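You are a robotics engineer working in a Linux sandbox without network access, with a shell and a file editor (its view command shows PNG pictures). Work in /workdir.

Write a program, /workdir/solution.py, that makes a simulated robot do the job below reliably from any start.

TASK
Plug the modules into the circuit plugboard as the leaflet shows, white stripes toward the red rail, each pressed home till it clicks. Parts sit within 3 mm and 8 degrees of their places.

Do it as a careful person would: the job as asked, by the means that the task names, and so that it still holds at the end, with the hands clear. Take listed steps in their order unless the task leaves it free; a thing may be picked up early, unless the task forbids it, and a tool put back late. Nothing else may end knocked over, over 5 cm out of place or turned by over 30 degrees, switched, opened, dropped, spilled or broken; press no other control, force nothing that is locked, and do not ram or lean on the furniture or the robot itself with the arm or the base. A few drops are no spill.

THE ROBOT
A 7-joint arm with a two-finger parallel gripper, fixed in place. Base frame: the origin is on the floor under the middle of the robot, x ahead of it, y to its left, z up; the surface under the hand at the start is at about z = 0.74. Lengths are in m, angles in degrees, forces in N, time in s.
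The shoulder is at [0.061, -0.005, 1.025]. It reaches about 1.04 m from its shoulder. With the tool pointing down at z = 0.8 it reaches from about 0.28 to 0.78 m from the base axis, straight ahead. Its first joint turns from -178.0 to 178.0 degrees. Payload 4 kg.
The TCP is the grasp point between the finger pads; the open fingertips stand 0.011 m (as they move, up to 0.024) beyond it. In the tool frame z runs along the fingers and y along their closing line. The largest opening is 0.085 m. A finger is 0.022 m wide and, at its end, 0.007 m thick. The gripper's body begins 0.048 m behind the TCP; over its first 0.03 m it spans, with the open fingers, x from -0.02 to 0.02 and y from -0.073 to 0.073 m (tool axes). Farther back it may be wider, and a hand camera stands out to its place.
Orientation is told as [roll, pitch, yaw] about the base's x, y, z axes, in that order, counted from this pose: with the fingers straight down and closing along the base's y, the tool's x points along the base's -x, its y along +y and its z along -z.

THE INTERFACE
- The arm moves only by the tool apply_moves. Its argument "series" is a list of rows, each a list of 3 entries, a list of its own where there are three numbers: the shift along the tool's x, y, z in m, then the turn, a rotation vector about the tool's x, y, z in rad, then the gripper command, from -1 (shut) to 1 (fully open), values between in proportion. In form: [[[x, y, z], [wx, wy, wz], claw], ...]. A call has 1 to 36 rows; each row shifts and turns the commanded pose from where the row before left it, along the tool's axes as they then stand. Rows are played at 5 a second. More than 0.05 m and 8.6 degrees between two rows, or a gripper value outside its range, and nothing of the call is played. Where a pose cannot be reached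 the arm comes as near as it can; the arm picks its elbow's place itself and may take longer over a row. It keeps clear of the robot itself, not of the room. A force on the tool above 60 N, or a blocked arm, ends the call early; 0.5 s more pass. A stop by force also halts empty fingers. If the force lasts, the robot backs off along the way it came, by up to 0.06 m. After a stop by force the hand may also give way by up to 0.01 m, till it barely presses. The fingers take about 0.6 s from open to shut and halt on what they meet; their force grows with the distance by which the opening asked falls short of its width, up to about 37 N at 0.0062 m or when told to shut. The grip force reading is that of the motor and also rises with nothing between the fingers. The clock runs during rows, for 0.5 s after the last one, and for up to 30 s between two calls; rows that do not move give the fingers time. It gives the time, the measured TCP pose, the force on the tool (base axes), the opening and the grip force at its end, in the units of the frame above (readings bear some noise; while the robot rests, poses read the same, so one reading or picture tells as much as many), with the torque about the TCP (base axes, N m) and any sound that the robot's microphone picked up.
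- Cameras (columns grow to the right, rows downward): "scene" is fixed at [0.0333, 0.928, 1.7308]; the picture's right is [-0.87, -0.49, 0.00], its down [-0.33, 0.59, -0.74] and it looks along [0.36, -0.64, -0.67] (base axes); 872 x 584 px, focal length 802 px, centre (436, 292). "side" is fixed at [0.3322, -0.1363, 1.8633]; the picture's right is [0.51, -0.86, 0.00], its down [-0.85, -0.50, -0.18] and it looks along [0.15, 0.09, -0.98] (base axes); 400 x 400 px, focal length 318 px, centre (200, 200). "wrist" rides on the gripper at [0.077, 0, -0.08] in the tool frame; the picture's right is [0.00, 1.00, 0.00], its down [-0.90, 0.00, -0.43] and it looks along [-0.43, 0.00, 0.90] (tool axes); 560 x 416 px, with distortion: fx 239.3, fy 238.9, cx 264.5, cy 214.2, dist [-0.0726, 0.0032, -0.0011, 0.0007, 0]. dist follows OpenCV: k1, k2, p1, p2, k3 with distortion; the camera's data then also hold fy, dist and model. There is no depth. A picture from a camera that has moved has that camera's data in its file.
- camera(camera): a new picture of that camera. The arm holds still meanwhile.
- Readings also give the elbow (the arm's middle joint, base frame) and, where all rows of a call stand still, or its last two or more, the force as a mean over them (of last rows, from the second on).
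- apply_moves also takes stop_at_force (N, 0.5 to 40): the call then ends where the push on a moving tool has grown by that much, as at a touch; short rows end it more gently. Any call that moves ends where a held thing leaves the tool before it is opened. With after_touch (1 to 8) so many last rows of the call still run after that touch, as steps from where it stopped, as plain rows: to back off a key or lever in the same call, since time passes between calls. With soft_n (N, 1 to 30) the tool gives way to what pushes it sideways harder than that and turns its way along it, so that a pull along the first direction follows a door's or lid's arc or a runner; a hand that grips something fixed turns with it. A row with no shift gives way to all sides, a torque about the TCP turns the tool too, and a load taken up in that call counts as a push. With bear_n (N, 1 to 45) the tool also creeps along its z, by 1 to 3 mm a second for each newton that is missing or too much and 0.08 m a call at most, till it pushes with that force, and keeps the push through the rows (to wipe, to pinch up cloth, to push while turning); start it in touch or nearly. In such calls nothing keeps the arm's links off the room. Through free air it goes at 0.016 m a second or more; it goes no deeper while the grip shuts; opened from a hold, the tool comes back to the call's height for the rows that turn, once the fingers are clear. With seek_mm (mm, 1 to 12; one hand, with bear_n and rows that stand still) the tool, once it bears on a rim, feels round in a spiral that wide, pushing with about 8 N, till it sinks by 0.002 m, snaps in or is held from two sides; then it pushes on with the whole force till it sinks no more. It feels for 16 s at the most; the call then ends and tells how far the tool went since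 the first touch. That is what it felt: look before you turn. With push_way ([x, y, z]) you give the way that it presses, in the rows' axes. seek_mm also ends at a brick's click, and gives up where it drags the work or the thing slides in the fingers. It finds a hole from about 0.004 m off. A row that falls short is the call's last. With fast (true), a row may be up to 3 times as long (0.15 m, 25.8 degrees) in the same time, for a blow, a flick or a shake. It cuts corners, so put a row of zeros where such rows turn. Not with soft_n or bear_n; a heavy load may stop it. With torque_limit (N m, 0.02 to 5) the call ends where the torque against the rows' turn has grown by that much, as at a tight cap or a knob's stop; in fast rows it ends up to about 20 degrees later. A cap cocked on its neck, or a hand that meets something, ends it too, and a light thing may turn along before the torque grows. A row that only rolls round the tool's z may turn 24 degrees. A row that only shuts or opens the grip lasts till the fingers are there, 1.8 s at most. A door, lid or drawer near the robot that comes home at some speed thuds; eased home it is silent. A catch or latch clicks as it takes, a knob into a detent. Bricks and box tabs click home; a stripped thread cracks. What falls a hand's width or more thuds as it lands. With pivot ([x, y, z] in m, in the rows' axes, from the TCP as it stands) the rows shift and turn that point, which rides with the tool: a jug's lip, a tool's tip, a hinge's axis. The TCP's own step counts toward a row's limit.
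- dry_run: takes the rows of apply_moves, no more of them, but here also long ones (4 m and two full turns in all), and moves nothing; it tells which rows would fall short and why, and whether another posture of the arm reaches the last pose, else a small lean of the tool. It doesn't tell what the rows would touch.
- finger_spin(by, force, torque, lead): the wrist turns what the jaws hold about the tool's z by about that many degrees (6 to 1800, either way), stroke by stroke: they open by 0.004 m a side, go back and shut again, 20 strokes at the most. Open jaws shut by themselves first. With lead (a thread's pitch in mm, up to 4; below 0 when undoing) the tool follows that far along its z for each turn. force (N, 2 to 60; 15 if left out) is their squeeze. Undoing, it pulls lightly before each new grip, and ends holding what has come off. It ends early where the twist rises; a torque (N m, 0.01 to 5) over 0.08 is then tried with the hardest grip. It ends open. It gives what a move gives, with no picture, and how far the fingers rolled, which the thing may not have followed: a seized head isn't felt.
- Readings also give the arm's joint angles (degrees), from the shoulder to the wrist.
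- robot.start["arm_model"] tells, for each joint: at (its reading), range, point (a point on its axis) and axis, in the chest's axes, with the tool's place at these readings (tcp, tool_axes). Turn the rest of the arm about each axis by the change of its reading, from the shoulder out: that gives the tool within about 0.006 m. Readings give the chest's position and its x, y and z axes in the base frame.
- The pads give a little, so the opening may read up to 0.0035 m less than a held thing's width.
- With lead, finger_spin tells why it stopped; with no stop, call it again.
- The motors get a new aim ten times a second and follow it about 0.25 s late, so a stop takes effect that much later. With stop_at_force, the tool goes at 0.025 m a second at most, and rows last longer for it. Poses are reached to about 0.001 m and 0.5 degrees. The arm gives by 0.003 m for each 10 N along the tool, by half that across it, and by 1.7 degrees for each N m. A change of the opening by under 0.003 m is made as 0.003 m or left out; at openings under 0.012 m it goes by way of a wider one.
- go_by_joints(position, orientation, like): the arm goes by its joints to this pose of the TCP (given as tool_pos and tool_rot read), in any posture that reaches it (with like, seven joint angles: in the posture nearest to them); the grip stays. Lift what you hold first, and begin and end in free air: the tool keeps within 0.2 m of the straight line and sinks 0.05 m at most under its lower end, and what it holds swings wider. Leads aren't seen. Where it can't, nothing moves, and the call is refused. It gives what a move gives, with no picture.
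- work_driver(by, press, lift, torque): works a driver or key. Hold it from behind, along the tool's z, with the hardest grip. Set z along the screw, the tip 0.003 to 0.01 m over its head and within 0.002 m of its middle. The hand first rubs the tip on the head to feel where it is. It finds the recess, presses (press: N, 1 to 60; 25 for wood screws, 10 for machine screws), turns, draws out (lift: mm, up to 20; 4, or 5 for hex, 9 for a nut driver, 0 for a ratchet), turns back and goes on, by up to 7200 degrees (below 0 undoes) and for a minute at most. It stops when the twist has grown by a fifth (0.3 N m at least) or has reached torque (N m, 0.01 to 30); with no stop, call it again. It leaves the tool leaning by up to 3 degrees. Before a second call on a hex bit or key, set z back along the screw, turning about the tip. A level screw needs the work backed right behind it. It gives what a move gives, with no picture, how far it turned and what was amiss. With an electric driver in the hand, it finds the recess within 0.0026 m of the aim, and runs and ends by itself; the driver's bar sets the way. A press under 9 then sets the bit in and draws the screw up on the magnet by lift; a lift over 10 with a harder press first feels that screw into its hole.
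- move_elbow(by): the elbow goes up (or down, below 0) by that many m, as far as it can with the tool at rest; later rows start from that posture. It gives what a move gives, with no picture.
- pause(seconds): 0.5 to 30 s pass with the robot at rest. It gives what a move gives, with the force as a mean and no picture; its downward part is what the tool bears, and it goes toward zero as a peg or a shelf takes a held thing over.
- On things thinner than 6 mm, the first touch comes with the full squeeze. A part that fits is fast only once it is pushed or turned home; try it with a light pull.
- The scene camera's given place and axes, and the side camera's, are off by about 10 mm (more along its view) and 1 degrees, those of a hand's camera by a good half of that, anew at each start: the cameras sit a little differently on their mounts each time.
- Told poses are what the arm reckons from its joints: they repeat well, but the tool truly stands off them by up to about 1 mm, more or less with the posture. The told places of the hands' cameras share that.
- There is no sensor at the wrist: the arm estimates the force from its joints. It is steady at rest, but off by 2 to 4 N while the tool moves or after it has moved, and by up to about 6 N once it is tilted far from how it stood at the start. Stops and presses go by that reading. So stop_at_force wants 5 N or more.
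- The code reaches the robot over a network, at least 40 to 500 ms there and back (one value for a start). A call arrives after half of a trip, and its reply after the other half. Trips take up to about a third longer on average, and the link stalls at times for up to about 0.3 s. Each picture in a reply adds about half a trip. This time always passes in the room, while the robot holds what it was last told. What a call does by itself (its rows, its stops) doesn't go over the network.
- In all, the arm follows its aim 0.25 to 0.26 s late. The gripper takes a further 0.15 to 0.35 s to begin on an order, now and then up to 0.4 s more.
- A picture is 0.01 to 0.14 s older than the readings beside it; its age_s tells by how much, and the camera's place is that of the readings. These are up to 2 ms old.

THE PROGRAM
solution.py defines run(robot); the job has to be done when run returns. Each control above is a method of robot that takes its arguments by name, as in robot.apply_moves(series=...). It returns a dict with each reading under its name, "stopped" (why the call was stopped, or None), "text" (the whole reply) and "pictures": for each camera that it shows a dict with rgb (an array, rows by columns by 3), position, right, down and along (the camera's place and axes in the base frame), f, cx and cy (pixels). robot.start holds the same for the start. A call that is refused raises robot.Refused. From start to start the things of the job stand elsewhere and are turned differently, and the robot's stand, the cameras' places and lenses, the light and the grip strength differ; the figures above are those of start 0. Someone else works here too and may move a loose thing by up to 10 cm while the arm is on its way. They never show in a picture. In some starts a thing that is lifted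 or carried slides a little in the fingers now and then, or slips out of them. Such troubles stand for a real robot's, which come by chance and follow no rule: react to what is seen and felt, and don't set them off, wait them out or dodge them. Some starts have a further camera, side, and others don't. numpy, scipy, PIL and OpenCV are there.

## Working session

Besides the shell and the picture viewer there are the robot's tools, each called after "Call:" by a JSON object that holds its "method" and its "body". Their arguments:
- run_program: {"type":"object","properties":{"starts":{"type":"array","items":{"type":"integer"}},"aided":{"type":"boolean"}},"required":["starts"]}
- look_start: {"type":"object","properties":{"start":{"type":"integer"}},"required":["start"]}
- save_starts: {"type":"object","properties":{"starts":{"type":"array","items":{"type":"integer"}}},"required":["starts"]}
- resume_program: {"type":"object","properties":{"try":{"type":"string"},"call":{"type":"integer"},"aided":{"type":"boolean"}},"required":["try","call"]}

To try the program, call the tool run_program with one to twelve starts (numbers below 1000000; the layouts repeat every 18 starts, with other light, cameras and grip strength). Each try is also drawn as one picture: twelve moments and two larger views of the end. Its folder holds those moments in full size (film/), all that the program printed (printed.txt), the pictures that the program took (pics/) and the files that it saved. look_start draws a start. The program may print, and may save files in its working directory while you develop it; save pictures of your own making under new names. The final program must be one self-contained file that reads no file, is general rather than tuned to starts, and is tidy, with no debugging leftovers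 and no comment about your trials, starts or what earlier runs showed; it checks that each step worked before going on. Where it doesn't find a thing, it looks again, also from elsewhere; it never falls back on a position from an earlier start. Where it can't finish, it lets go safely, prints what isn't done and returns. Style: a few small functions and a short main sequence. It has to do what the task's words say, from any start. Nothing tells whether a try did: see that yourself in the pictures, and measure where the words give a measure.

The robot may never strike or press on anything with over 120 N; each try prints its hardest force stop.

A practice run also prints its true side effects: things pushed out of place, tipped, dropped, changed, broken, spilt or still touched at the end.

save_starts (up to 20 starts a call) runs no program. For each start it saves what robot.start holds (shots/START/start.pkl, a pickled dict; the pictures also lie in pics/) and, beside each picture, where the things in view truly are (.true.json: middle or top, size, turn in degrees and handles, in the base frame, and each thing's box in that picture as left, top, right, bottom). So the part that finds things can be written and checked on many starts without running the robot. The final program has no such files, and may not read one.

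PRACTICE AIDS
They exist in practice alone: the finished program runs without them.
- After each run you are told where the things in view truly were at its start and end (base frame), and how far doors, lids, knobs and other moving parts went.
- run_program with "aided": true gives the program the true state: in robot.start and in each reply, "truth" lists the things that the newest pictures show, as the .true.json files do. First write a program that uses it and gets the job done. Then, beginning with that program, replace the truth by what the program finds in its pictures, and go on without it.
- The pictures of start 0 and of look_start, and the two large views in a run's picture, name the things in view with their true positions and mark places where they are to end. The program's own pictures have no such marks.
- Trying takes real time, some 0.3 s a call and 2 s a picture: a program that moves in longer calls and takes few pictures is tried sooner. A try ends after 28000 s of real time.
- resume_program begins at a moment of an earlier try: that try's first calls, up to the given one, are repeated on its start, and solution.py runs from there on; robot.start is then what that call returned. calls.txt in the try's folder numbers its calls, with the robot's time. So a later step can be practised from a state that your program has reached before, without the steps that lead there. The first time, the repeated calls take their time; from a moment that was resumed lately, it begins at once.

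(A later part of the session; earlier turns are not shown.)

```bash
cd /workdir; grep -v "^    " runs/012_start0/log.txt | cut -c1-200 | head -150
```

```text
survey calls 0-45 pics 1-15 cpu 35.5 board [ 0.6223 -0.0169  0.7702] -88.2 mount [-0.0034 -0.0019 -0.0066] boxes 21 holes 7 modules 14/14
plug_in call 45 ======== step 1 link t=40
measure calls 45-51 pics 16-17 cpu 1.1 link [ 0.595  -0.3498  0.7708] yaw -90 tilt 3 ERR [0.  0.5 0.3] -0 3 ev [85, 69] off slot [ -23.7 -448.8   -9.4]
take call 51 w0.022 flaw 0.4 L3 at [ 0.5947 -0.3506  0.7904]
take calls 51-57 pics 18-18 cpu 0.1 ev [64]
put call 57 goal [0.6187 0.0991 0.7802] tilt 0 L0 tool [0.6187 0.0991 0.7998] cost 1.2
measure_in_hand calls 59-60 pics 19-19 cpu 0.1 slid [-2.   0.   0.7] 0.8 board moved [ 0.2 -0.3  0. ] [0.6163 0.0988 0.8136] yaw -88 tilt 1 ERR [-1.6 -0.2 -1.9] -0 -1
measure calls 65-71 pics 20-21 cpu 1.0 link [0.6191 0.0981 0.7795] yaw 93 tilt 5 ERR [ 0.1 -1.3  0.1] 1 5 ev [81, 101] off slot [ 0.3 -0.8 -0.7]
plug_in call 71 ======== step 2 fuse t=102
measure calls 71-77 pics 22-23 cpu 1.1 fuse [0.5949 0.2247 0.7708] yaw 90 tilt 1 ERR [-0.1 -0.3 -0.2] -0 1 ev [96, 95] off slot [-81.6 124.   -9.4]
take call 77 w0.022 flaw 0.4 L1 at [0.5949 0.2249 0.7904]
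take calls 77-83 pics 24-24 cpu 0.1 ev [79]
put call 83 goal [0.6765 0.1008 0.7802] tilt 0 L0 tool [0.6765 0.1008 0.7998] cost 1.1
measure_in_hand calls 85-86 pics 25-25 cpu 0.1 slid [-0.1 -0.   0.9] 0.8 board moved [0.3 0.4 0. ] [0.6769 0.1011 0.8135] yaw 92 tilt 1 ERR [-0.   0.1 -0.5] -0 -0
measure calls 91-97 pics 26-27 cpu 1.1 fuse [0.6769 0.1008 0.7797] yaw -88 tilt 1 ERR [-0.1 -0.2 -0.3] -0 1 ev [70, 81] off slot [ 0.1  0.  -0.5]
plug_in call 97 ======== step 3 red lamp t=132
measure calls 97-103 pics 28-29 cpu 1.1 red lamp [0.7799 0.2387 0.7553] yaw 2 tilt 86 ERR [-0.1 -0.3  0.1] 2 3 ev [99, 95] off slot [217.  199.4 -24.9]
take call 103 w0.038 flaw 1.0 L34 at [0.7762 0.2386 0.7749]
take calls 103-109 pics 30-30 cpu 0.1 ev [81]
put call 109 goal [ 0.38   -0.0169  0.7546] tilt 122 L2 tool [ 0.38   -0.0255  0.7726] cost 13.9
measure calls 115-121 pics 31-32 cpu 1.0 red lamp [ 0.3799 -0.0079  0.7508] yaw -108 tilt 89 ERR [-0.1  0.1 -0.2] 162 -1 ev [92, 91] off slot [-182.9  -47.2  -29.4]
take call 121 w0.038 flaw 1.7 L39 at [ 0.3801 -0.0231  0.7698]
take calls 121-127 pics 33-33 cpu 0.1 ev [102]
put call 127 goal [0.5628 0.0393 0.7802] tilt 0 L50 tool [0.5623 0.0579 0.7959] cost 6.9
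measure_in_hand calls 129-130 pics 34-34 cpu 0.1 slid [-0.9 -0.   0.5] 0.2 board moved [-0.1  0.4  0. ] [0.5626 0.0389 0.8149] yaw -88 tilt 0 ERR [-0.4 -0.1 -1.1] -0 -1
measure calls 135-141 pics 35-36 cpu 1.1 red lamp [0.5629 0.0392 0.7805] yaw -88 tilt 4 ERR [-0.1  0.   0.5] -0 3 ev [91, 95] off slot [ 0.3 -0.7  0.3]
plug_in call 141 ======== step 4 blue resistor t=197
measure calls 141-147 pics 37-38 cpu 1.1 blue resistor [ 0.5248 -0.3505  0.7713] yaw -90 tilt 2 ERR [-0.2 -0.7  0.3] 0 2 ev [101, 82] off slot [ -95.8 -392.    -8.9]
take call 147 w0.022 flaw 0.4 L2 at [ 0.5249 -0.3497  0.7909]
take calls 147-153 pics 39-39 cpu 0.1 ev [64]
put call 153 goal [0.6206 0.0415 0.7802] tilt 0 L0 tool [0.6206 0.0415 0.7998] cost 1.1
measure_in_hand calls 155-156 pics 40-40 cpu 0.1 slid [-1.   0.   1.1] 1.4 board moved [ 0.3 -0.6  0. ] [0.6207 0.041  0.8147] yaw -89 tilt 1 ERR [-1.2 -0.  -0.3] 0 -1
measure calls 161-167 pics 41-42 cpu 1.1 blue resistor [0.6209 0.0413 0.7796] yaw -89 tilt 4 ERR [-0.   0.7 -0.4] -1 4 ev [96, 104] off slot [ 0.2  0.2 -0.7]
plug_in call 167 ======== step 5 link t=233
measure calls 167-173 pics 43-44 cpu 1.1 link [ 0.5684 -0.2001  0.7614] yaw 171 tilt 60 ERR [-0.3  0.2 -0.4] -1 1 ev [88, 85] off slot [-109.7 -243.   -18.9]
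take call 173 w0.022 flaw 1.1 L40 at [ 0.5702 -0.1875  0.7814]
take calls 173-179 pics 45-45 cpu 0.1 ev [28]
put call 179 goal [0.6782 0.0428 0.7802] tilt 0 L20 tool [0.6673 0.0425 0.8014] cost 4.5
measure_in_hand calls 181-182 pics 46-46 cpu 0.1 slid [-0.3  0.   0.3] 0.3 board moved [ 0.6 -0.1  0. ] [0.6781 0.0428 0.8148] yaw 92 tilt 0 ERR [ 0.1 -0.2 -0.7] 1 -1
measure calls 187-193 pics 47-48 cpu 1.0 link [0.6791 0.0433 0.7801] yaw -89 tilt 4 ERR [0.2 0.6 0.6] -1 4 ev [86, 103] off slot [ 0.2  0.4 -0.1]
plug_in call 193 ======== step 6 yellow lamp t=273
measure calls 193-199 pics 49-50 cpu 1.1 yellow lamp [0.5253 0.2248 0.7713] yaw -90 tilt 0 ERR [ 0.3 -0.2  0.3] -0 0 ev [102, 102] off slot [-39.3 243.3  -9. ]
take call 199 w0.022 flaw 0.4 L0 at [0.5253 0.2248 0.7909]
take calls 199-205 pics 51-51 cpu 0.1 ev [81]
put call 205 goal [ 0.5647 -0.0185  0.7802] tilt 0 L0 tool [ 0.5647 -0.0185  0.7998] cost 1.1
measure_in_hand calls 207-208 pics 52-52 cpu 0.1 slid [-2.2  0.   1. ] 0.3 board moved [-0.6  0.1  0. ] [ 0.5625 -0.0181  0.8139] yaw -88 tilt 0 ERR [-1.5 -0.1 -1.1] -0 0
measure calls 213-219 pics 53-54 cpu 1.2 yellow lamp [ 0.5651 -0.0182  0.7795] yaw -88 tilt 3 ERR [ 0.1  0.9 -0.5] 0 3 ev [106, 107] off slot [ 0.9  0.2 -0.8]
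plug_in call 219 ======== step 7 beige resistor t=305
measure calls 219-228 pics 55-57 cpu 2.6 beige resistor [0.668  0.4058 0.7693] yaw 112 tilt 0 ERR [ 0.  -0.2  0.3] 0 0 ev [60, 15, 70, 91] off slot [ 45.8 422.6 -10.9]
take call 228 w0.022 flaw 0.6 L10 at [0.6645 0.4044 0.7906]
take calls 228-234 pics 58-58 cpu 0.1 ev [61]
put call 234 goal [ 0.6222 -0.0167  0.7802] tilt 0 L10 tool [ 0.6184 -0.0168  0.8015] cost 1.8
measure_in_hand calls 236-237 pics 59-59 cpu 0.1 slid [-0.1 -0.   0. ] 1.2 board moved [ 0.3 -0.2  0. ] [ 0.622  -0.016   0.8156] yaw 92 tilt 1 ERR [-1.1  0.  -0.4] -0 1
measure calls 242-248 pics 60-61 cpu 1.3 beige resistor [ 0.623  -0.0174  0.78  ] yaw -87 tilt 4 ERR [ 0.  -0.7 -0. ] 1 4 ev [86, 94] off slot [ 0.3 -0.4 -0.2]
plug_in call 248 ======== step 8 diode t=344
measure calls 248-254 pics 62-63 cpu 1.2 diode [ 0.5249 -0.415   0.7705] yaw -90 tilt 0 ERR [-0.1  0.  -0.5] -0 0 ev [107, 110] off slot [-155.7 -399.8   -9.7]
take call 254 w0.022 flaw 0.4 L0 at [ 0.5249 -0.4151  0.7901]
take calls 254-260 pics 64-64 cpu 0.1 ev [96]
put call 260 goal [ 0.6806 -0.0152  0.7802] tilt 0 L0 tool [ 0.6806 -0.0152  0.7998] cost 1.1
measure_in_hand calls 262-263 pics 65-65 cpu 0.1 slid [-1.7  0.   1.3] 0.1 board moved [-0.1  0.1  0. ] [ 0.6789 -0.0145  0.8143] yaw -88 tilt 0 ERR [-2.1  0.5 -1.7] -0 -1
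measure calls 268-274 pics 66-67 cpu 1.2 diode [ 0.6799 -0.0143  0.7798] yaw -89 tilt 3 ERR [-0.1  0.9 -0.2] -1 2 ev [109, 103] off slot [-0.3  0.9 -0.4]
plug_in call 274 ======== step 9 green lamp t=381
measure calls 274-280 pics 68-69 cpu 1.2 green lamp [ 0.5951 -0.4148  0.7712] yaw 90 tilt 0 ERR [0.  0.2 0.2] -0 0 ev [103, 95] off slot [  29.1 -338.2   -9.1]
take call 280 w0.022 flaw 0.4 L0 at [ 0.5952 -0.4149  0.7908]
take calls 280-286 pics 70-70 cpu 0.1 ev [94]
put call 286 goal [ 0.5659 -0.0766  0.7802] tilt 0 L0 tool [ 0.5659 -0.0766  0.7998] cost 1.1
measure_in_hand calls 288-289 pics 71-71 cpu 0.1 slid [-1.6 -0.   3. ] 1.0 board moved [-0.5  0.   0. ] [ 0.5638 -0.0762  0.8123] yaw -88 tilt 1 ERR [-1.2 -0.2 -1.7] -0 0
measure calls 294-300 pics 72-73 cpu 1.2 green lamp [ 0.5663 -0.0762  0.7792] yaw -88 tilt 4 ERR [ 0.3  0.9 -0.8] -0 4 ev [104, 107] off slot [ 0.9  0.2 -1. ]
plug_in call 300 ======== step 10 beige resistor t=421
measure calls 300-306 pics 74-75 cpu 1.2 beige resistor [ 0.5138 -0.2072  0.7525] yaw -88 tilt 95 ERR [-0.6 -0.1  0.9] 7 0 ev [94, 94] off slot [-109.8 -132.5  -27.7]
take call 306 w0.038 flaw 1.3 L35 at [ 0.515  -0.1919  0.769 ]
take calls 306-312 pics 76-76 cpu 0.1 ev [81]
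put call 312 goal [ 0.6236 -0.0747  0.7802] tilt 0 L60 tool [ 0.6242 -0.0925  0.794 ] cost 9.8
measure_in_hand calls 314-315 pics 77-77 cpu 0.1 slid [-1.4  0.   2.3] 1.7 board moved [0. 0. 0.] [ 0.6234 -0.0713  0.8148] yaw 92 tilt 2 ERR [-0.6  2.9  0.8] -0 1
measure calls 320-329 pics 78-80 cpu 2.4 beige resistor [ 0.624  -0.0748  0.78  ] yaw 92 tilt 0 ERR [-0.   0.2 -0. ] -0 0 ev [78, 67, 82, 93] off slot [ 0.3 -0.2 -0.3]
plug_in call 329 ======== step 11 link t=464
measure calls 329-335 pics 81-82 cpu 1.1 link [ 0.6043 -0.4646  0.7565] yaw -77 tilt 90 ERR [-0.7  0.9  0.4] 6 -0 ev [72, 59] off slot [ -77.4 -391.8  -23.8]
take call 335 w0.038 flaw 1.7 L40 at [ 0.6044 -0.4491  0.7752]
take calls 335-341 pics 83-83 cpu 0.1 ev [83]
put call 341 goal [ 0.6817 -0.0728  0.7802] tilt 0 L50 tool [ 0.6823 -0.0914  0.7959] cost 8.0
measure_in_hand calls 343-344 pics 84-84 cpu 0.1 slid [-1.8 -0.   0.9] 3.3 board moved [0. 0. 0.] [ 0.6816 -0.0711  0.8154] yaw -88 tilt 3 ERR [-0.4  1.2  0.9] -0 2
measure calls 349-355 pics 85-86 cpu 1.1 link [ 0.6821 -0.0724  0.7799] yaw -88 tilt 4 ERR [0.1 0.9 0.4] -0 4 ev [92, 89] off slot [ 0.2  0.5 -0.3]
plug_in call 355 ======== step 12 orange lamp t=505
measure calls 355-361 pics 87-88 cpu 1.1 orange lamp [0.63   0.4825 0.7517] yaw -125 tilt 91 ERR [0.3 1.  0.7] -173 1 ev [87, 100] off slot [ 62.3 616.9 -28.5]
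take call 361 w0.038 flaw 0.8 L21 at [0.6272 0.4792 0.7717]
take calls 361-367 pics 89-89 cpu 0.1 ev [85]
put call 367 goal [ 0.38   -0.0167  0.751 ] tilt 90 L20 tool [ 0.38   -0.0208  0.7711] cost 12.3
measure calls 373-379 pics 90-91 cpu 1.0 orange lamp [ 0.381  -0.0175  0.7516] yaw -67 tilt 90 ERR [0.  0.5 0.6] 24 0 ev [91, 100] off slot [-186.7  116.9  -28.7]
take call 379 w0.038 flaw 1.3 L30 at [ 0.3809 -0.0313  0.7693]
take calls 379-385 pics 92-92 cpu 0.1 ev [91]
put call 385 goal [ 0.5677 -0.1344  0.7802] tilt 0 L60 tool [ 0.5682 -0.1522  0.794 ] cost 5.8
measure_in_hand calls 387-388 pics 93-93 cpu 0.1 slid [-0.  -0.   0.2] 2.4 board moved [-1.3 -0.6  0. ] [ 0.5676 -0.1345  0.814 ] yaw -88 tilt 2 ERR [-0.4 -0.4 -0. ] -0 2
measure calls 393-399 pics 94-95 cpu 1.1 orange lamp [ 0.568  -0.135   0.7796] yaw -87 tilt 5 ERR [-0.  -1.1 -0.4] 1 5 ev [95, 93] off slot [ 0.3  0.7 -0.6]
plug_in call 399 ======== step 13 blue resistor t=574
measure calls 399-405 pics 96-97 cpu 1.1 blue resistor [0.4761 0.393  0.7688] yaw -5 tilt 0 ERR [ 0.1 -0.  -0.2] 1 0 ev [100, 106] off slot [-149.5  526.2  -11.5]
take call 405 w0.038 flaw 0.3 L0 at [0.4761 0.3929 0.7841]
take calls 405-411 pics 98-98 cpu 0.1 ev [104]
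put call 411 goal [ 0.6256 -0.1332  0.7802] tilt 0 L0 tool [ 0.6256 -0.1332  0.7955] cost 1.4
measure_in_hand calls 413-414 pics 99-99 cpu 0.1 slid [-0.9  0.   0.8] 1.8 board moved [0. 0. 0.] [ 0.6254 -0.1344  0.8148] yaw -88 tilt 2 ERR [ 0.4 -1.6 -1.1] 0 2
measure_in_hand calls 417-418 pics 100-100 cpu 0.1 slid [-0.5 -0.  -2.7] 0.5 board moved [0. 0. 0.] [ 0.6258 -0.135   0.7798] yaw -88 tilt 0 ERR [-0.2 -2.  -3.2] -0 0
measure calls 420-426 pics 101-102 cpu 1.1 blue resistor [ 0.6254 -0.1324  0.7818] yaw -88 tilt 1 ERR [-0.7  0.6 -1.2] -0 1 ev [103, 110] off slot [-0.3  0.9  1.6]
press_home call 426 PRESS
measure calls 431-437 pics 103-104 cpu 1.1 blue resistor [ 0.6258 -0.1322  0.7798] yaw -89 tilt 3 ERR [-0.2  1.1 -0.1] -1 3 ev [90, 110] off slot [ 0.2  1.  -0.4]
plug_in call 437 ======== step 14 diode t=624
measure calls 437-443 pics 105-106 cpu 1.1 diode [0.5259 0.3547 0.7711] yaw -90 tilt 6 ERR [ 1.4 -0.4  0.1] 0 6 ev [107, 105] off slot [-157.7  485.6   -9.1]
take call 443 w0.022 flaw 0.4 L6 at [0.524  0.355  0.7906]
take calls 443-449 pics 107-107 cpu 0.1 ev [85]
put call 449 goal [ 0.6836 -0.1309  0.7802] tilt 0 L0 tool [ 0.6836 -0.1309  0.7998] cost 1.2
measure_in_hand calls 451-452 pics 108-108 cpu 0.1 slid [-2.1  0.   1.9] 5.4 board moved [0. 0. 0.] [ 0.6805 -0.1318  0.8132] yaw -88 tilt 6 ERR [-0.9  0.2 -1.8] 0 -0
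measure calls 457-463 pics 109-110 cpu 1.1 diode [ 0.6838 -0.1305  0.7797] yaw -89 tilt 3 ERR [-0.3  0.8 -0.3] -1 3 ev [111, 108] off slot [ 0.2  0.3 -0.6]
end 465 calls 110 pics 660.8 s, cpu 90
```

View /workdir/runs/012_start0/film.png

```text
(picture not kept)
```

```bash
cd /workdir && ls && wc -l src/*.py && cat build.py && cat src/p1_base.py src/p2_arm.py
```

```text
build.py
cache
cal0.py
collect1.py
collect2.py
dev.py
devlog.py
geo.py
kin0.py
lib.py
lib_old.py
mont.py
mv.py
mv2.py
pics
runs
shots
solution.py
src
src_bak1
start0
t1.py
t10.py
t11.py
t12.py
t13.py
t14.py
t15.py
t16.py
t17.py
t18.py
t19.py
t2.py
t20.py
t21.py
t22.py
t23.py
t24.py
t25.py
t26.py
t3.py
t4.py
t5.py
t6.py
t7.py
t8.py
t9.py
v
  154 src/p1_base.py
  176 src/p2_arm.py
  163 src/p3_cam.py
  187 src/p4_scene.py
  226 src/p5_fit.py
  148 src/p6_plan.py
  179 src/p7_look.py
  176 src/p8_act.py
 1409 total
import glob,sys
s=''.join(open(f).read() for f in sorted(glob.glob('/workdir/src/p*.py')))
open('/workdir/lib.py','w').write(s)
if len(sys.argv)>1:
    extra=''.join(open(f).read() for f in sys.argv[1:] if f!='final')
    open('/workdir/solution.py','w').write(s.rstrip('\n')+'\n'+extra)
"""Plugs the modules of the lamp circuit into the plugboard, in the leaflet's order.

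The wrist camera is calibrated on the board's sockets; then board, trays, leaflet and modules are
located. Each module is measured from close by, turned upright (by way of the table where one
grip won't do), measured again in the hand, felt into its sockets and pressed till it clicks.
"""
import functools
import itertools
from dataclasses import dataclass, field

import cv2
import numpy as np
from scipy import ndimage
from scipy.optimize import least_squares
from scipy.spatial import cKDTree
from scipy.spatial.transform import Rotation

# The leaflet's steps as (kind, column, row): columns count from the battery, rows from the red rail.
CIRCUIT = [
    ("link", 0, 1), ("fuse", 0, 0),
    ("red lamp", 1, 2), ("blue resistor", 1, 1), ("link", 1, 0),
    ("yellow lamp", 2, 2), ("beige resistor", 2, 1), ("diode", 2, 0),
    ("green lamp", 3, 2), ("beige resistor", 3, 1), ("link", 3, 0),
    ("orange lamp", 4, 2), ("blue resistor", 4, 1), ("diode", 4, 0),
]

# Sizes in m. A module's frame lies in the middle of its body: y towards the stripe, z away from the pins.
TABLE_Z = 0.74
BOARD = np.array([0.31, 0.23, 0.03])
BOARD_TOP = TABLE_Z + BOARD[2]
SLOT_PITCH, PIN_PITCH, PIN_LENGTH = 0.058, 0.019, 0.014
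BODY = np.array([0.011, 0.019, 0.010])

UP = np.array([0.0, 0.0, 1.0])
FINGERS_DOWN = np.diag([-1.0, 1.0, -1.0])


class Setback(Exception):
    """A step didn't work; the robot has to look again before it goes on."""


# ---------------------------------------------------------------- geometry

def unit(v):
    return v / np.maximum(np.linalg.norm(v, axis=-1, keepdims=True), 1e-12)


def turn(vector):
    """Rotation matrices for rotation vectors."""
    vector = np.asarray(vector, float)
    return Rotation.from_rotvec(vector.reshape(-1, 3)).as_matrix().reshape(vector.shape + (3,))


def pose(rotation=np.eye(3), position=(0, 0, 0)):
    rotation, position = np.asarray(rotation, float), np.asarray(position, float)
    out = np.zeros(np.broadcast_shapes(rotation.shape[:-2], position.shape[:-1]) + (4, 4))
    out[..., :3, :3], out[..., :3, 3], out[..., 3, 3] = rotation, position, 1
    return out


def flat_pose(x, y, z, yaw):
    return pose(turn(UP * yaw), (x, y, z))


def shifted(frame, by):
    return pose(frame[..., :3, :3], frame[..., :3, 3] + by)


def carry(frame, points):
    """Points given in a frame, expressed in that frame's parent."""
    return points @ np.swapaxes(frame[..., :3, :3], -1, -2) + frame[..., None, :3, 3]


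def apart(a, b):
    """Distance and angle (degrees) between two poses."""
    cosine = ((a[..., :3, :3] * b[..., :3, :3]).sum((-1, -2)) - 1) / 2
    return np.linalg.norm(a[..., :3, 3] - b[..., :3, 3], axis=-1), np.degrees(np.arccos(np.clip(cosine, -1, 1)))


def angle_about(a, b, axis):
    return np.degrees(np.arctan2((np.cross(a, b) * axis).sum(-1), (a * b).sum(-1)))


def grid(*axes):
    return np.array(list(itertools.product(*axes)), float)


@dataclass
class Boxes:
    """Oriented boxes: their frames and half sizes."""
    frames: np.ndarray = field(default_factory=lambda: np.zeros((0, 4, 4)))
    halves: np.ndarray = field(default_factory=lambda: np.zeros((0, 3)))

    @staticmethod
    def spanning(*spans):
        """Boxes from (x0, x1, y0, y1, z0, z1)."""
        spans = np.array(spans, float).reshape(-1, 3, 2)
        return Boxes(pose(position=spans.mean(2)), abs(spans[..., 1] - spans[..., 0]) / 2)

    def at(self, frame):
        return Boxes(frame @ self.frames, self.halves)

    def grown(self, by):
        return Boxes(self.frames, self.halves + by)

    def __add__(self, other):
        return Boxes(np.concatenate([self.frames, other.frames]), np.concatenate([self.halves, other.halves]))

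    def near(self, point, radius):
        keep = self.depths(point[None])[:, 0] > -radius
        return Boxes(self.frames[keep], self.halves[keep])

    def depths(self, points):
        """How deep each point lies in each box (below 0: outside)."""
        depth = self.halves[:, None] - abs(carry(np.linalg.inv(self.frames), points))
        return np.minimum(np.minimum(depth[..., 0], depth[..., 1]), depth[..., 2])

    def pierced(self, origin, points):
        """Whether the lines of sight from origin to the points pass through a box."""
        inverse = np.linalg.inv(self.frames)
        start = carry(inverse, np.reshape(origin, (-1, 3)))
        way = carry(inverse, points) - start + 1e-12
        reach = self.halves[:, None] / abs(way)
        enter, leave = (-start / way - reach).max(-1), (-start / way + reach).min(-1)
        return ((enter < leave) & (enter < 1) & (leave > 0)).any(0)


def box_gaps(rotations, centres, halves, half):
    """Gaps, by separating axes, between boxes (one per last index) and an upright box round the origin."""
    def rolled(values, axis):
        return np.roll(values, -1, axis), np.roll(values, -2, axis)

    size, half, centres = abs(rotations), half[:, None, None], centres[:, None]
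    faces = abs(centres) - half - (size * halves).sum(1, keepdims=True)
    own_faces = abs((rotations * centres).sum(0)) - halves - (size * half).sum(0)
    (c1, c2), (r1, r2), (a1, a2) = rolled(centres, 0), rolled(rotations, 0), rolled(half, 0)
    (b1, b2), (s1, s2) = rolled(halves, 0), rolled(size, 1)
    edges = abs(c2 * r1 - c1 * r2) - a1 * abs(r2) - a2 * abs(r1) - b1 * s2 - b2 * s1 - 1e-5
    edges /= np.sqrt(np.maximum(1 - size * size, 1e-12))
    return np.maximum(np.maximum(faces.max((0, 1)), own_faces.max(0)), edges.max((0, 1)))


def clearance(frames, movers, things, most=0.03):
    """For each frame, the least gap between the boxes riding on it and the things (below 0: overlap)."""
    out, reach = np.full(len(frames), most), np.linalg.norm(movers.halves, axis=1) + most
    centres = carry(frames, movers.frames[:, :3, 3])
    for inverse, half in zip(np.linalg.inv(things.frames), things.halves):
        local = carry(inverse, centres.reshape(-1, 3)).reshape(centres.shape)
        outside = np.maximum(abs(local) - half, 0)
        n, m = np.nonzero(np.einsum("nmi,nmi->nm", outside, outside) < reach ** 2)
        if len(n):
            rotations = (inverse[:3, :3] @ frames[n, :3, :3] @ movers.frames[m, :3, :3]).transpose(1, 2, 0)
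            np.minimum.at(out, n, box_gaps(rotations.copy(), local[n, m].T.copy(), movers.halves[m].T.copy(), half))
    return out

# ---------------------------------------------------------------- the arm

FULL_OPENING = 0.085
HAND_BODY = Boxes.spanning(
    (-0.020, 0.020, -0.046, 0.046, -0.105, -0.050), (-0.038, 0.038, -0.038, 0.038, -0.170, -0.102),
    (-0.056, -0.030, -0.015, 0.015, -0.124, -0.085), (0.030, 0.079, -0.046, 0.046, -0.170, -0.139),
    (-0.043, 0.043, -0.043, 0.043, -0.355, -0.170),
) + Boxes(pose(turn([0, -0.445, 0]), (0.083, 0, -0.101))[None], np.full((1, 3), 0.015))


def fingertip(opening):
    """How far the fingertips stand beyond the TCP."""
    return np.interp(opening, [0, 0.022, 0.038, 0.051, 0.07, 0.085], [0.0242, 0.0236, 0.0223, 0.0203, 0.016, 0.011])


def finger_boxes(opening):
    y, z = opening / 2, fingertip(opening)
    parts = [(0.011, y, y + 0.007, z - 0.038, z), (0.007, y, y + 0.014, z - 0.040, z - 0.006),
             (0.014, y, y + 0.032, z - 0.062, z - 0.042), (0.019, 0, y + 0.030 + (0.085 - opening) * 0.4, -0.1, z - 0.060)]
    return Boxes.spanning(*[(-x, x, side * y0, side * y1, z0, z1) for x, y0, y1, z0, z1 in parts for side in (1, -1)])


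def hand_boxes(opening):
    return finger_boxes(opening) + HAND_BODY


def hand_pose(position, yaw, lean=(0, 0, 0)):
    """Fingers down, turned by yaw about the vertical, then leant by a level rotation vector (radians)."""
    return pose(turn(lean) @ turn(np.multiply.outer(yaw, UP)) @ FINGERS_DOWN, position)


def pitched_pose(position, yaw, pitch):
    """Fingers down, turned by yaw and pitched so that the camera rises (degrees)."""
    return hand_pose(position, np.radians(yaw)) @ pose(turn(np.multiply.outer(np.radians(pitch), [0, 1, 0])))


class Arm:
    """Moves the tool along checked paths and keeps track of the commanded pose."""

    def __init__(self, robot):
        self.robot, self.state, self.sounds = robot, robot.start, []
        model, chest = robot.start["arm_model"], np.array(robot.start["chest position"])
        joints = np.array([model["point"][1], model["point"][3], model["point"][5], model["tcp"]])
        self.links = np.linalg.norm(np.diff(joints, axis=0), axis=1)
        self.shoulder = chest + [*model["point"][0][:2], joints[0, 2]]
        self.aim, self.opening, self.shut = self.tool, FULL_OPENING, False

    @property
    def tool(self):
        rotation = Rotation.from_euler("xyz", self.state["tool_rot"], degrees=True).as_matrix()
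        return pose(rotation @ FINGERS_DOWN, self.state["tool_pos"])

    def call(self, control, **arguments):
        reply = getattr(self.robot, control)(**arguments)
        if reply.get("heard"):
            self.sounds.append(str(reply["heard"]))
        if "tool_pos" in reply:
            self.state = reply
        return reply

    def posture(self, tools):
        """Stretch of the arm (1 is straight), bearing, and the three wrist angles, with the elbow up."""
        upper, lower, hand = self.links
        fingers = tools[..., :3, 2]
        wrist = tools[..., :3, 3] - hand * fingers - self.shoulder
        span = np.linalg.norm(wrist, axis=-1, keepdims=True)
        hinge = unit(np.cross(UP, wrist))
        along = (span ** 2 + upper ** 2 - lower ** 2) / (2 * span)
        elbow = (along * wrist + np.sqrt(np.maximum(upper ** 2 - along ** 2, 0)) * np.cross(wrist, hinge)) / span
        forearm = unit(wrist - elbow)
        bend = unit(np.cross(forearm, fingers))
        return (span[..., 0] / (upper + lower), np.degrees(np.arctan2(wrist[..., 1], wrist[..., 0])),
                angle_about(hinge, bend, -forearm), angle_about(forearm, fingers, bend),
                angle_about(-bend, tools[..., :3, 1], -fingers))

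    def reaches(self, tools):
        stretch, _, twist, bend, roll = self.posture(tools)
        return (stretch > 0.42) & (stretch < 0.985) & (abs(twist) < 110) & (bend > 18) & (bend < 108) & (abs(roll) < 152)

    def yaw_and_lean(self, tool, roll=None):
        """The arguments of hand_pose for a tool pose, with the yaw wound as the last joint will be."""
        fingers = tool[:3, 2]
        lean = unit(np.cross(-UP, fingers)) * np.arccos(np.clip(-fingers[2], -1, 1))
        level = turn(-lean) @ tool[:3, :3] @ FINGERS_DOWN
        _, bearing, _, _, planned_roll = self.posture(tool)
        near = np.radians((planned_roll if roll is None else roll) + bearing + 180)
        return near + (np.arctan2(level[1, 0], level[0, 0]) - near + np.pi) % (2 * np.pi) - np.pi, lean

    def route(self, stations):
        """Closely spaced poses from the commanded pose through the stations."""
        keys = [np.hstack([self.aim[:3, 3], *self.yaw_and_lean(self.aim, self.state["joint angles"][6])])]
        keys += [np.hstack([tool[:3, 3], *self.yaw_and_lean(tool)]) for tool in stations]
        steps = []
        for a, b in zip(keys, keys[1:]):
            count = max(np.linalg.norm(b[:3] - a[:3]) / 0.04, np.linalg.norm(b[3:] - a[3:]) / 0.13)
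            steps += [*np.linspace(a, b, int(count) + 2)[1:], b]
        steps = np.array(steps)
        return hand_pose(steps[:, :3], steps[:, 3], steps[:, 4:])

    def rows(self, poses):
        grip = -1.0 if self.shut else min(1.0, 2 * self.opening / FULL_OPENING - 1)
        steps = np.linalg.inv(np.concatenate([self.aim[None], poses[:-1]])) @ poses
        turns = Rotation.from_matrix(steps[:, :3, :3]).as_rotvec()
        return [[step[:3, 3].tolist(), rotation.tolist(), float(grip)] for step, rotation in zip(steps, turns)]

    def can_follow(self, poses):
        """Asks the robot whether the arm gets through the poses."""
        kept = poses[::-1][::-(-len(poses) // 36)][::-1]
        return "would fall short" not in self.call("dry_run", series=self.rows(kept))

    def play(self, poses, **options):
        """Moves through the poses; tells whether the end was reached."""
        for first in range(0, len(poses), 36):
            part = poses[first:first + 36]
            reply = self.call("apply_moves", series=self.rows(part), **options)
            distance, angle = apart(part[-1], self.tool)
            strayed = bool(reply["stopped"]) or distance > 0.006 or angle > 2.5
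            error = Rotation.from_matrix(self.tool[:3, :3] @ part[-1, :3, :3].T).as_rotvec()
            self.aim = pose(turn(error * (1 if angle > 2.5 else 0.25)) @ part[-1, :3, :3], self.tool[:3, 3])
            if strayed:
                return False
            self.aim[:3, 3] += 0.7 * (part[-1, :3, 3] - self.tool[:3, 3])
        return True

    def slide(self, goal, step=0.02, **options):
        """Moves straight to a nearby pose."""
        distance, angle = apart(self.aim, goal)
        share = np.linspace(0, 1, int(max(distance / step, angle / 7)) + 2)[1:, None]
        rotation = Rotation.from_matrix(goal[:3, :3] @ self.aim[:3, :3].T).as_rotvec()
        way = goal[:3, 3] - self.aim[:3, 3]
        return self.play(pose(turn(share * rotation) @ self.aim[:3, :3], self.aim[:3, 3] + share * way), **options)

    def rest(self, rows=1, **options):
        return self.play(np.repeat(self.aim[None], rows, 0), **options)

    def grip(self):
        """Shuts the fingers and returns the gap that is left."""
        self.shut = True
        self.rest(2)
        return self.state["finger_gap"]

    def open(self, opening):
        self.opening, self.shut = opening, False
        self.rest(2)

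    def detours(self, goal):
        """Lists of stations that end at the goal, the most direct first."""
        yield [goal]
        ends = self.aim, goal
        for height in (0.86, 0.92):
            yield [shifted(end, UP * max(0, height - end[2, 3])) for end in ends] + [goal]
        for height, radius in ((0.90, 0.66), (0.94, 0.55), (1.0, 0.48)):
            inner = []
            for end in ends:
                yaw, lean = self.yaw_and_lean(end)
                place = end[:2, 3] * min(1, radius / np.linalg.norm(end[:2, 3]))
                inner.append(hand_pose([*place, max(height, end[2, 3])], yaw, lean * 0.5))
            yield inner + [goal]
            yield [shifted(self.aim, UP * 0.04)] + inner + [shifted(goal, UP * 0.04), goal]

    def travel(self, goal, obstacles, load=Boxes()):
        """Goes to the goal by the first way that is clear and within reach; tells whether there is one."""
        movers = hand_boxes(self.opening) + load
        ends = np.array([self.aim, goal])
        end_gaps = clearance(ends, movers, obstacles)
        for stations in self.detours(goal):
            poses = self.route(stations)
            away = np.linalg.norm(poses[:, None, :3, 3] - ends[:, :3, 3], axis=-1)
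            needed = np.minimum(0.02, (end_gaps - 0.003 + 0.15 * away).min(1))
            if (clearance(poses, movers, obstacles) >= needed).all() and self.can_follow(poses):
                if self.play(poses):
                    return True
                raise Setback("the arm was stopped on its way")
        return False
```

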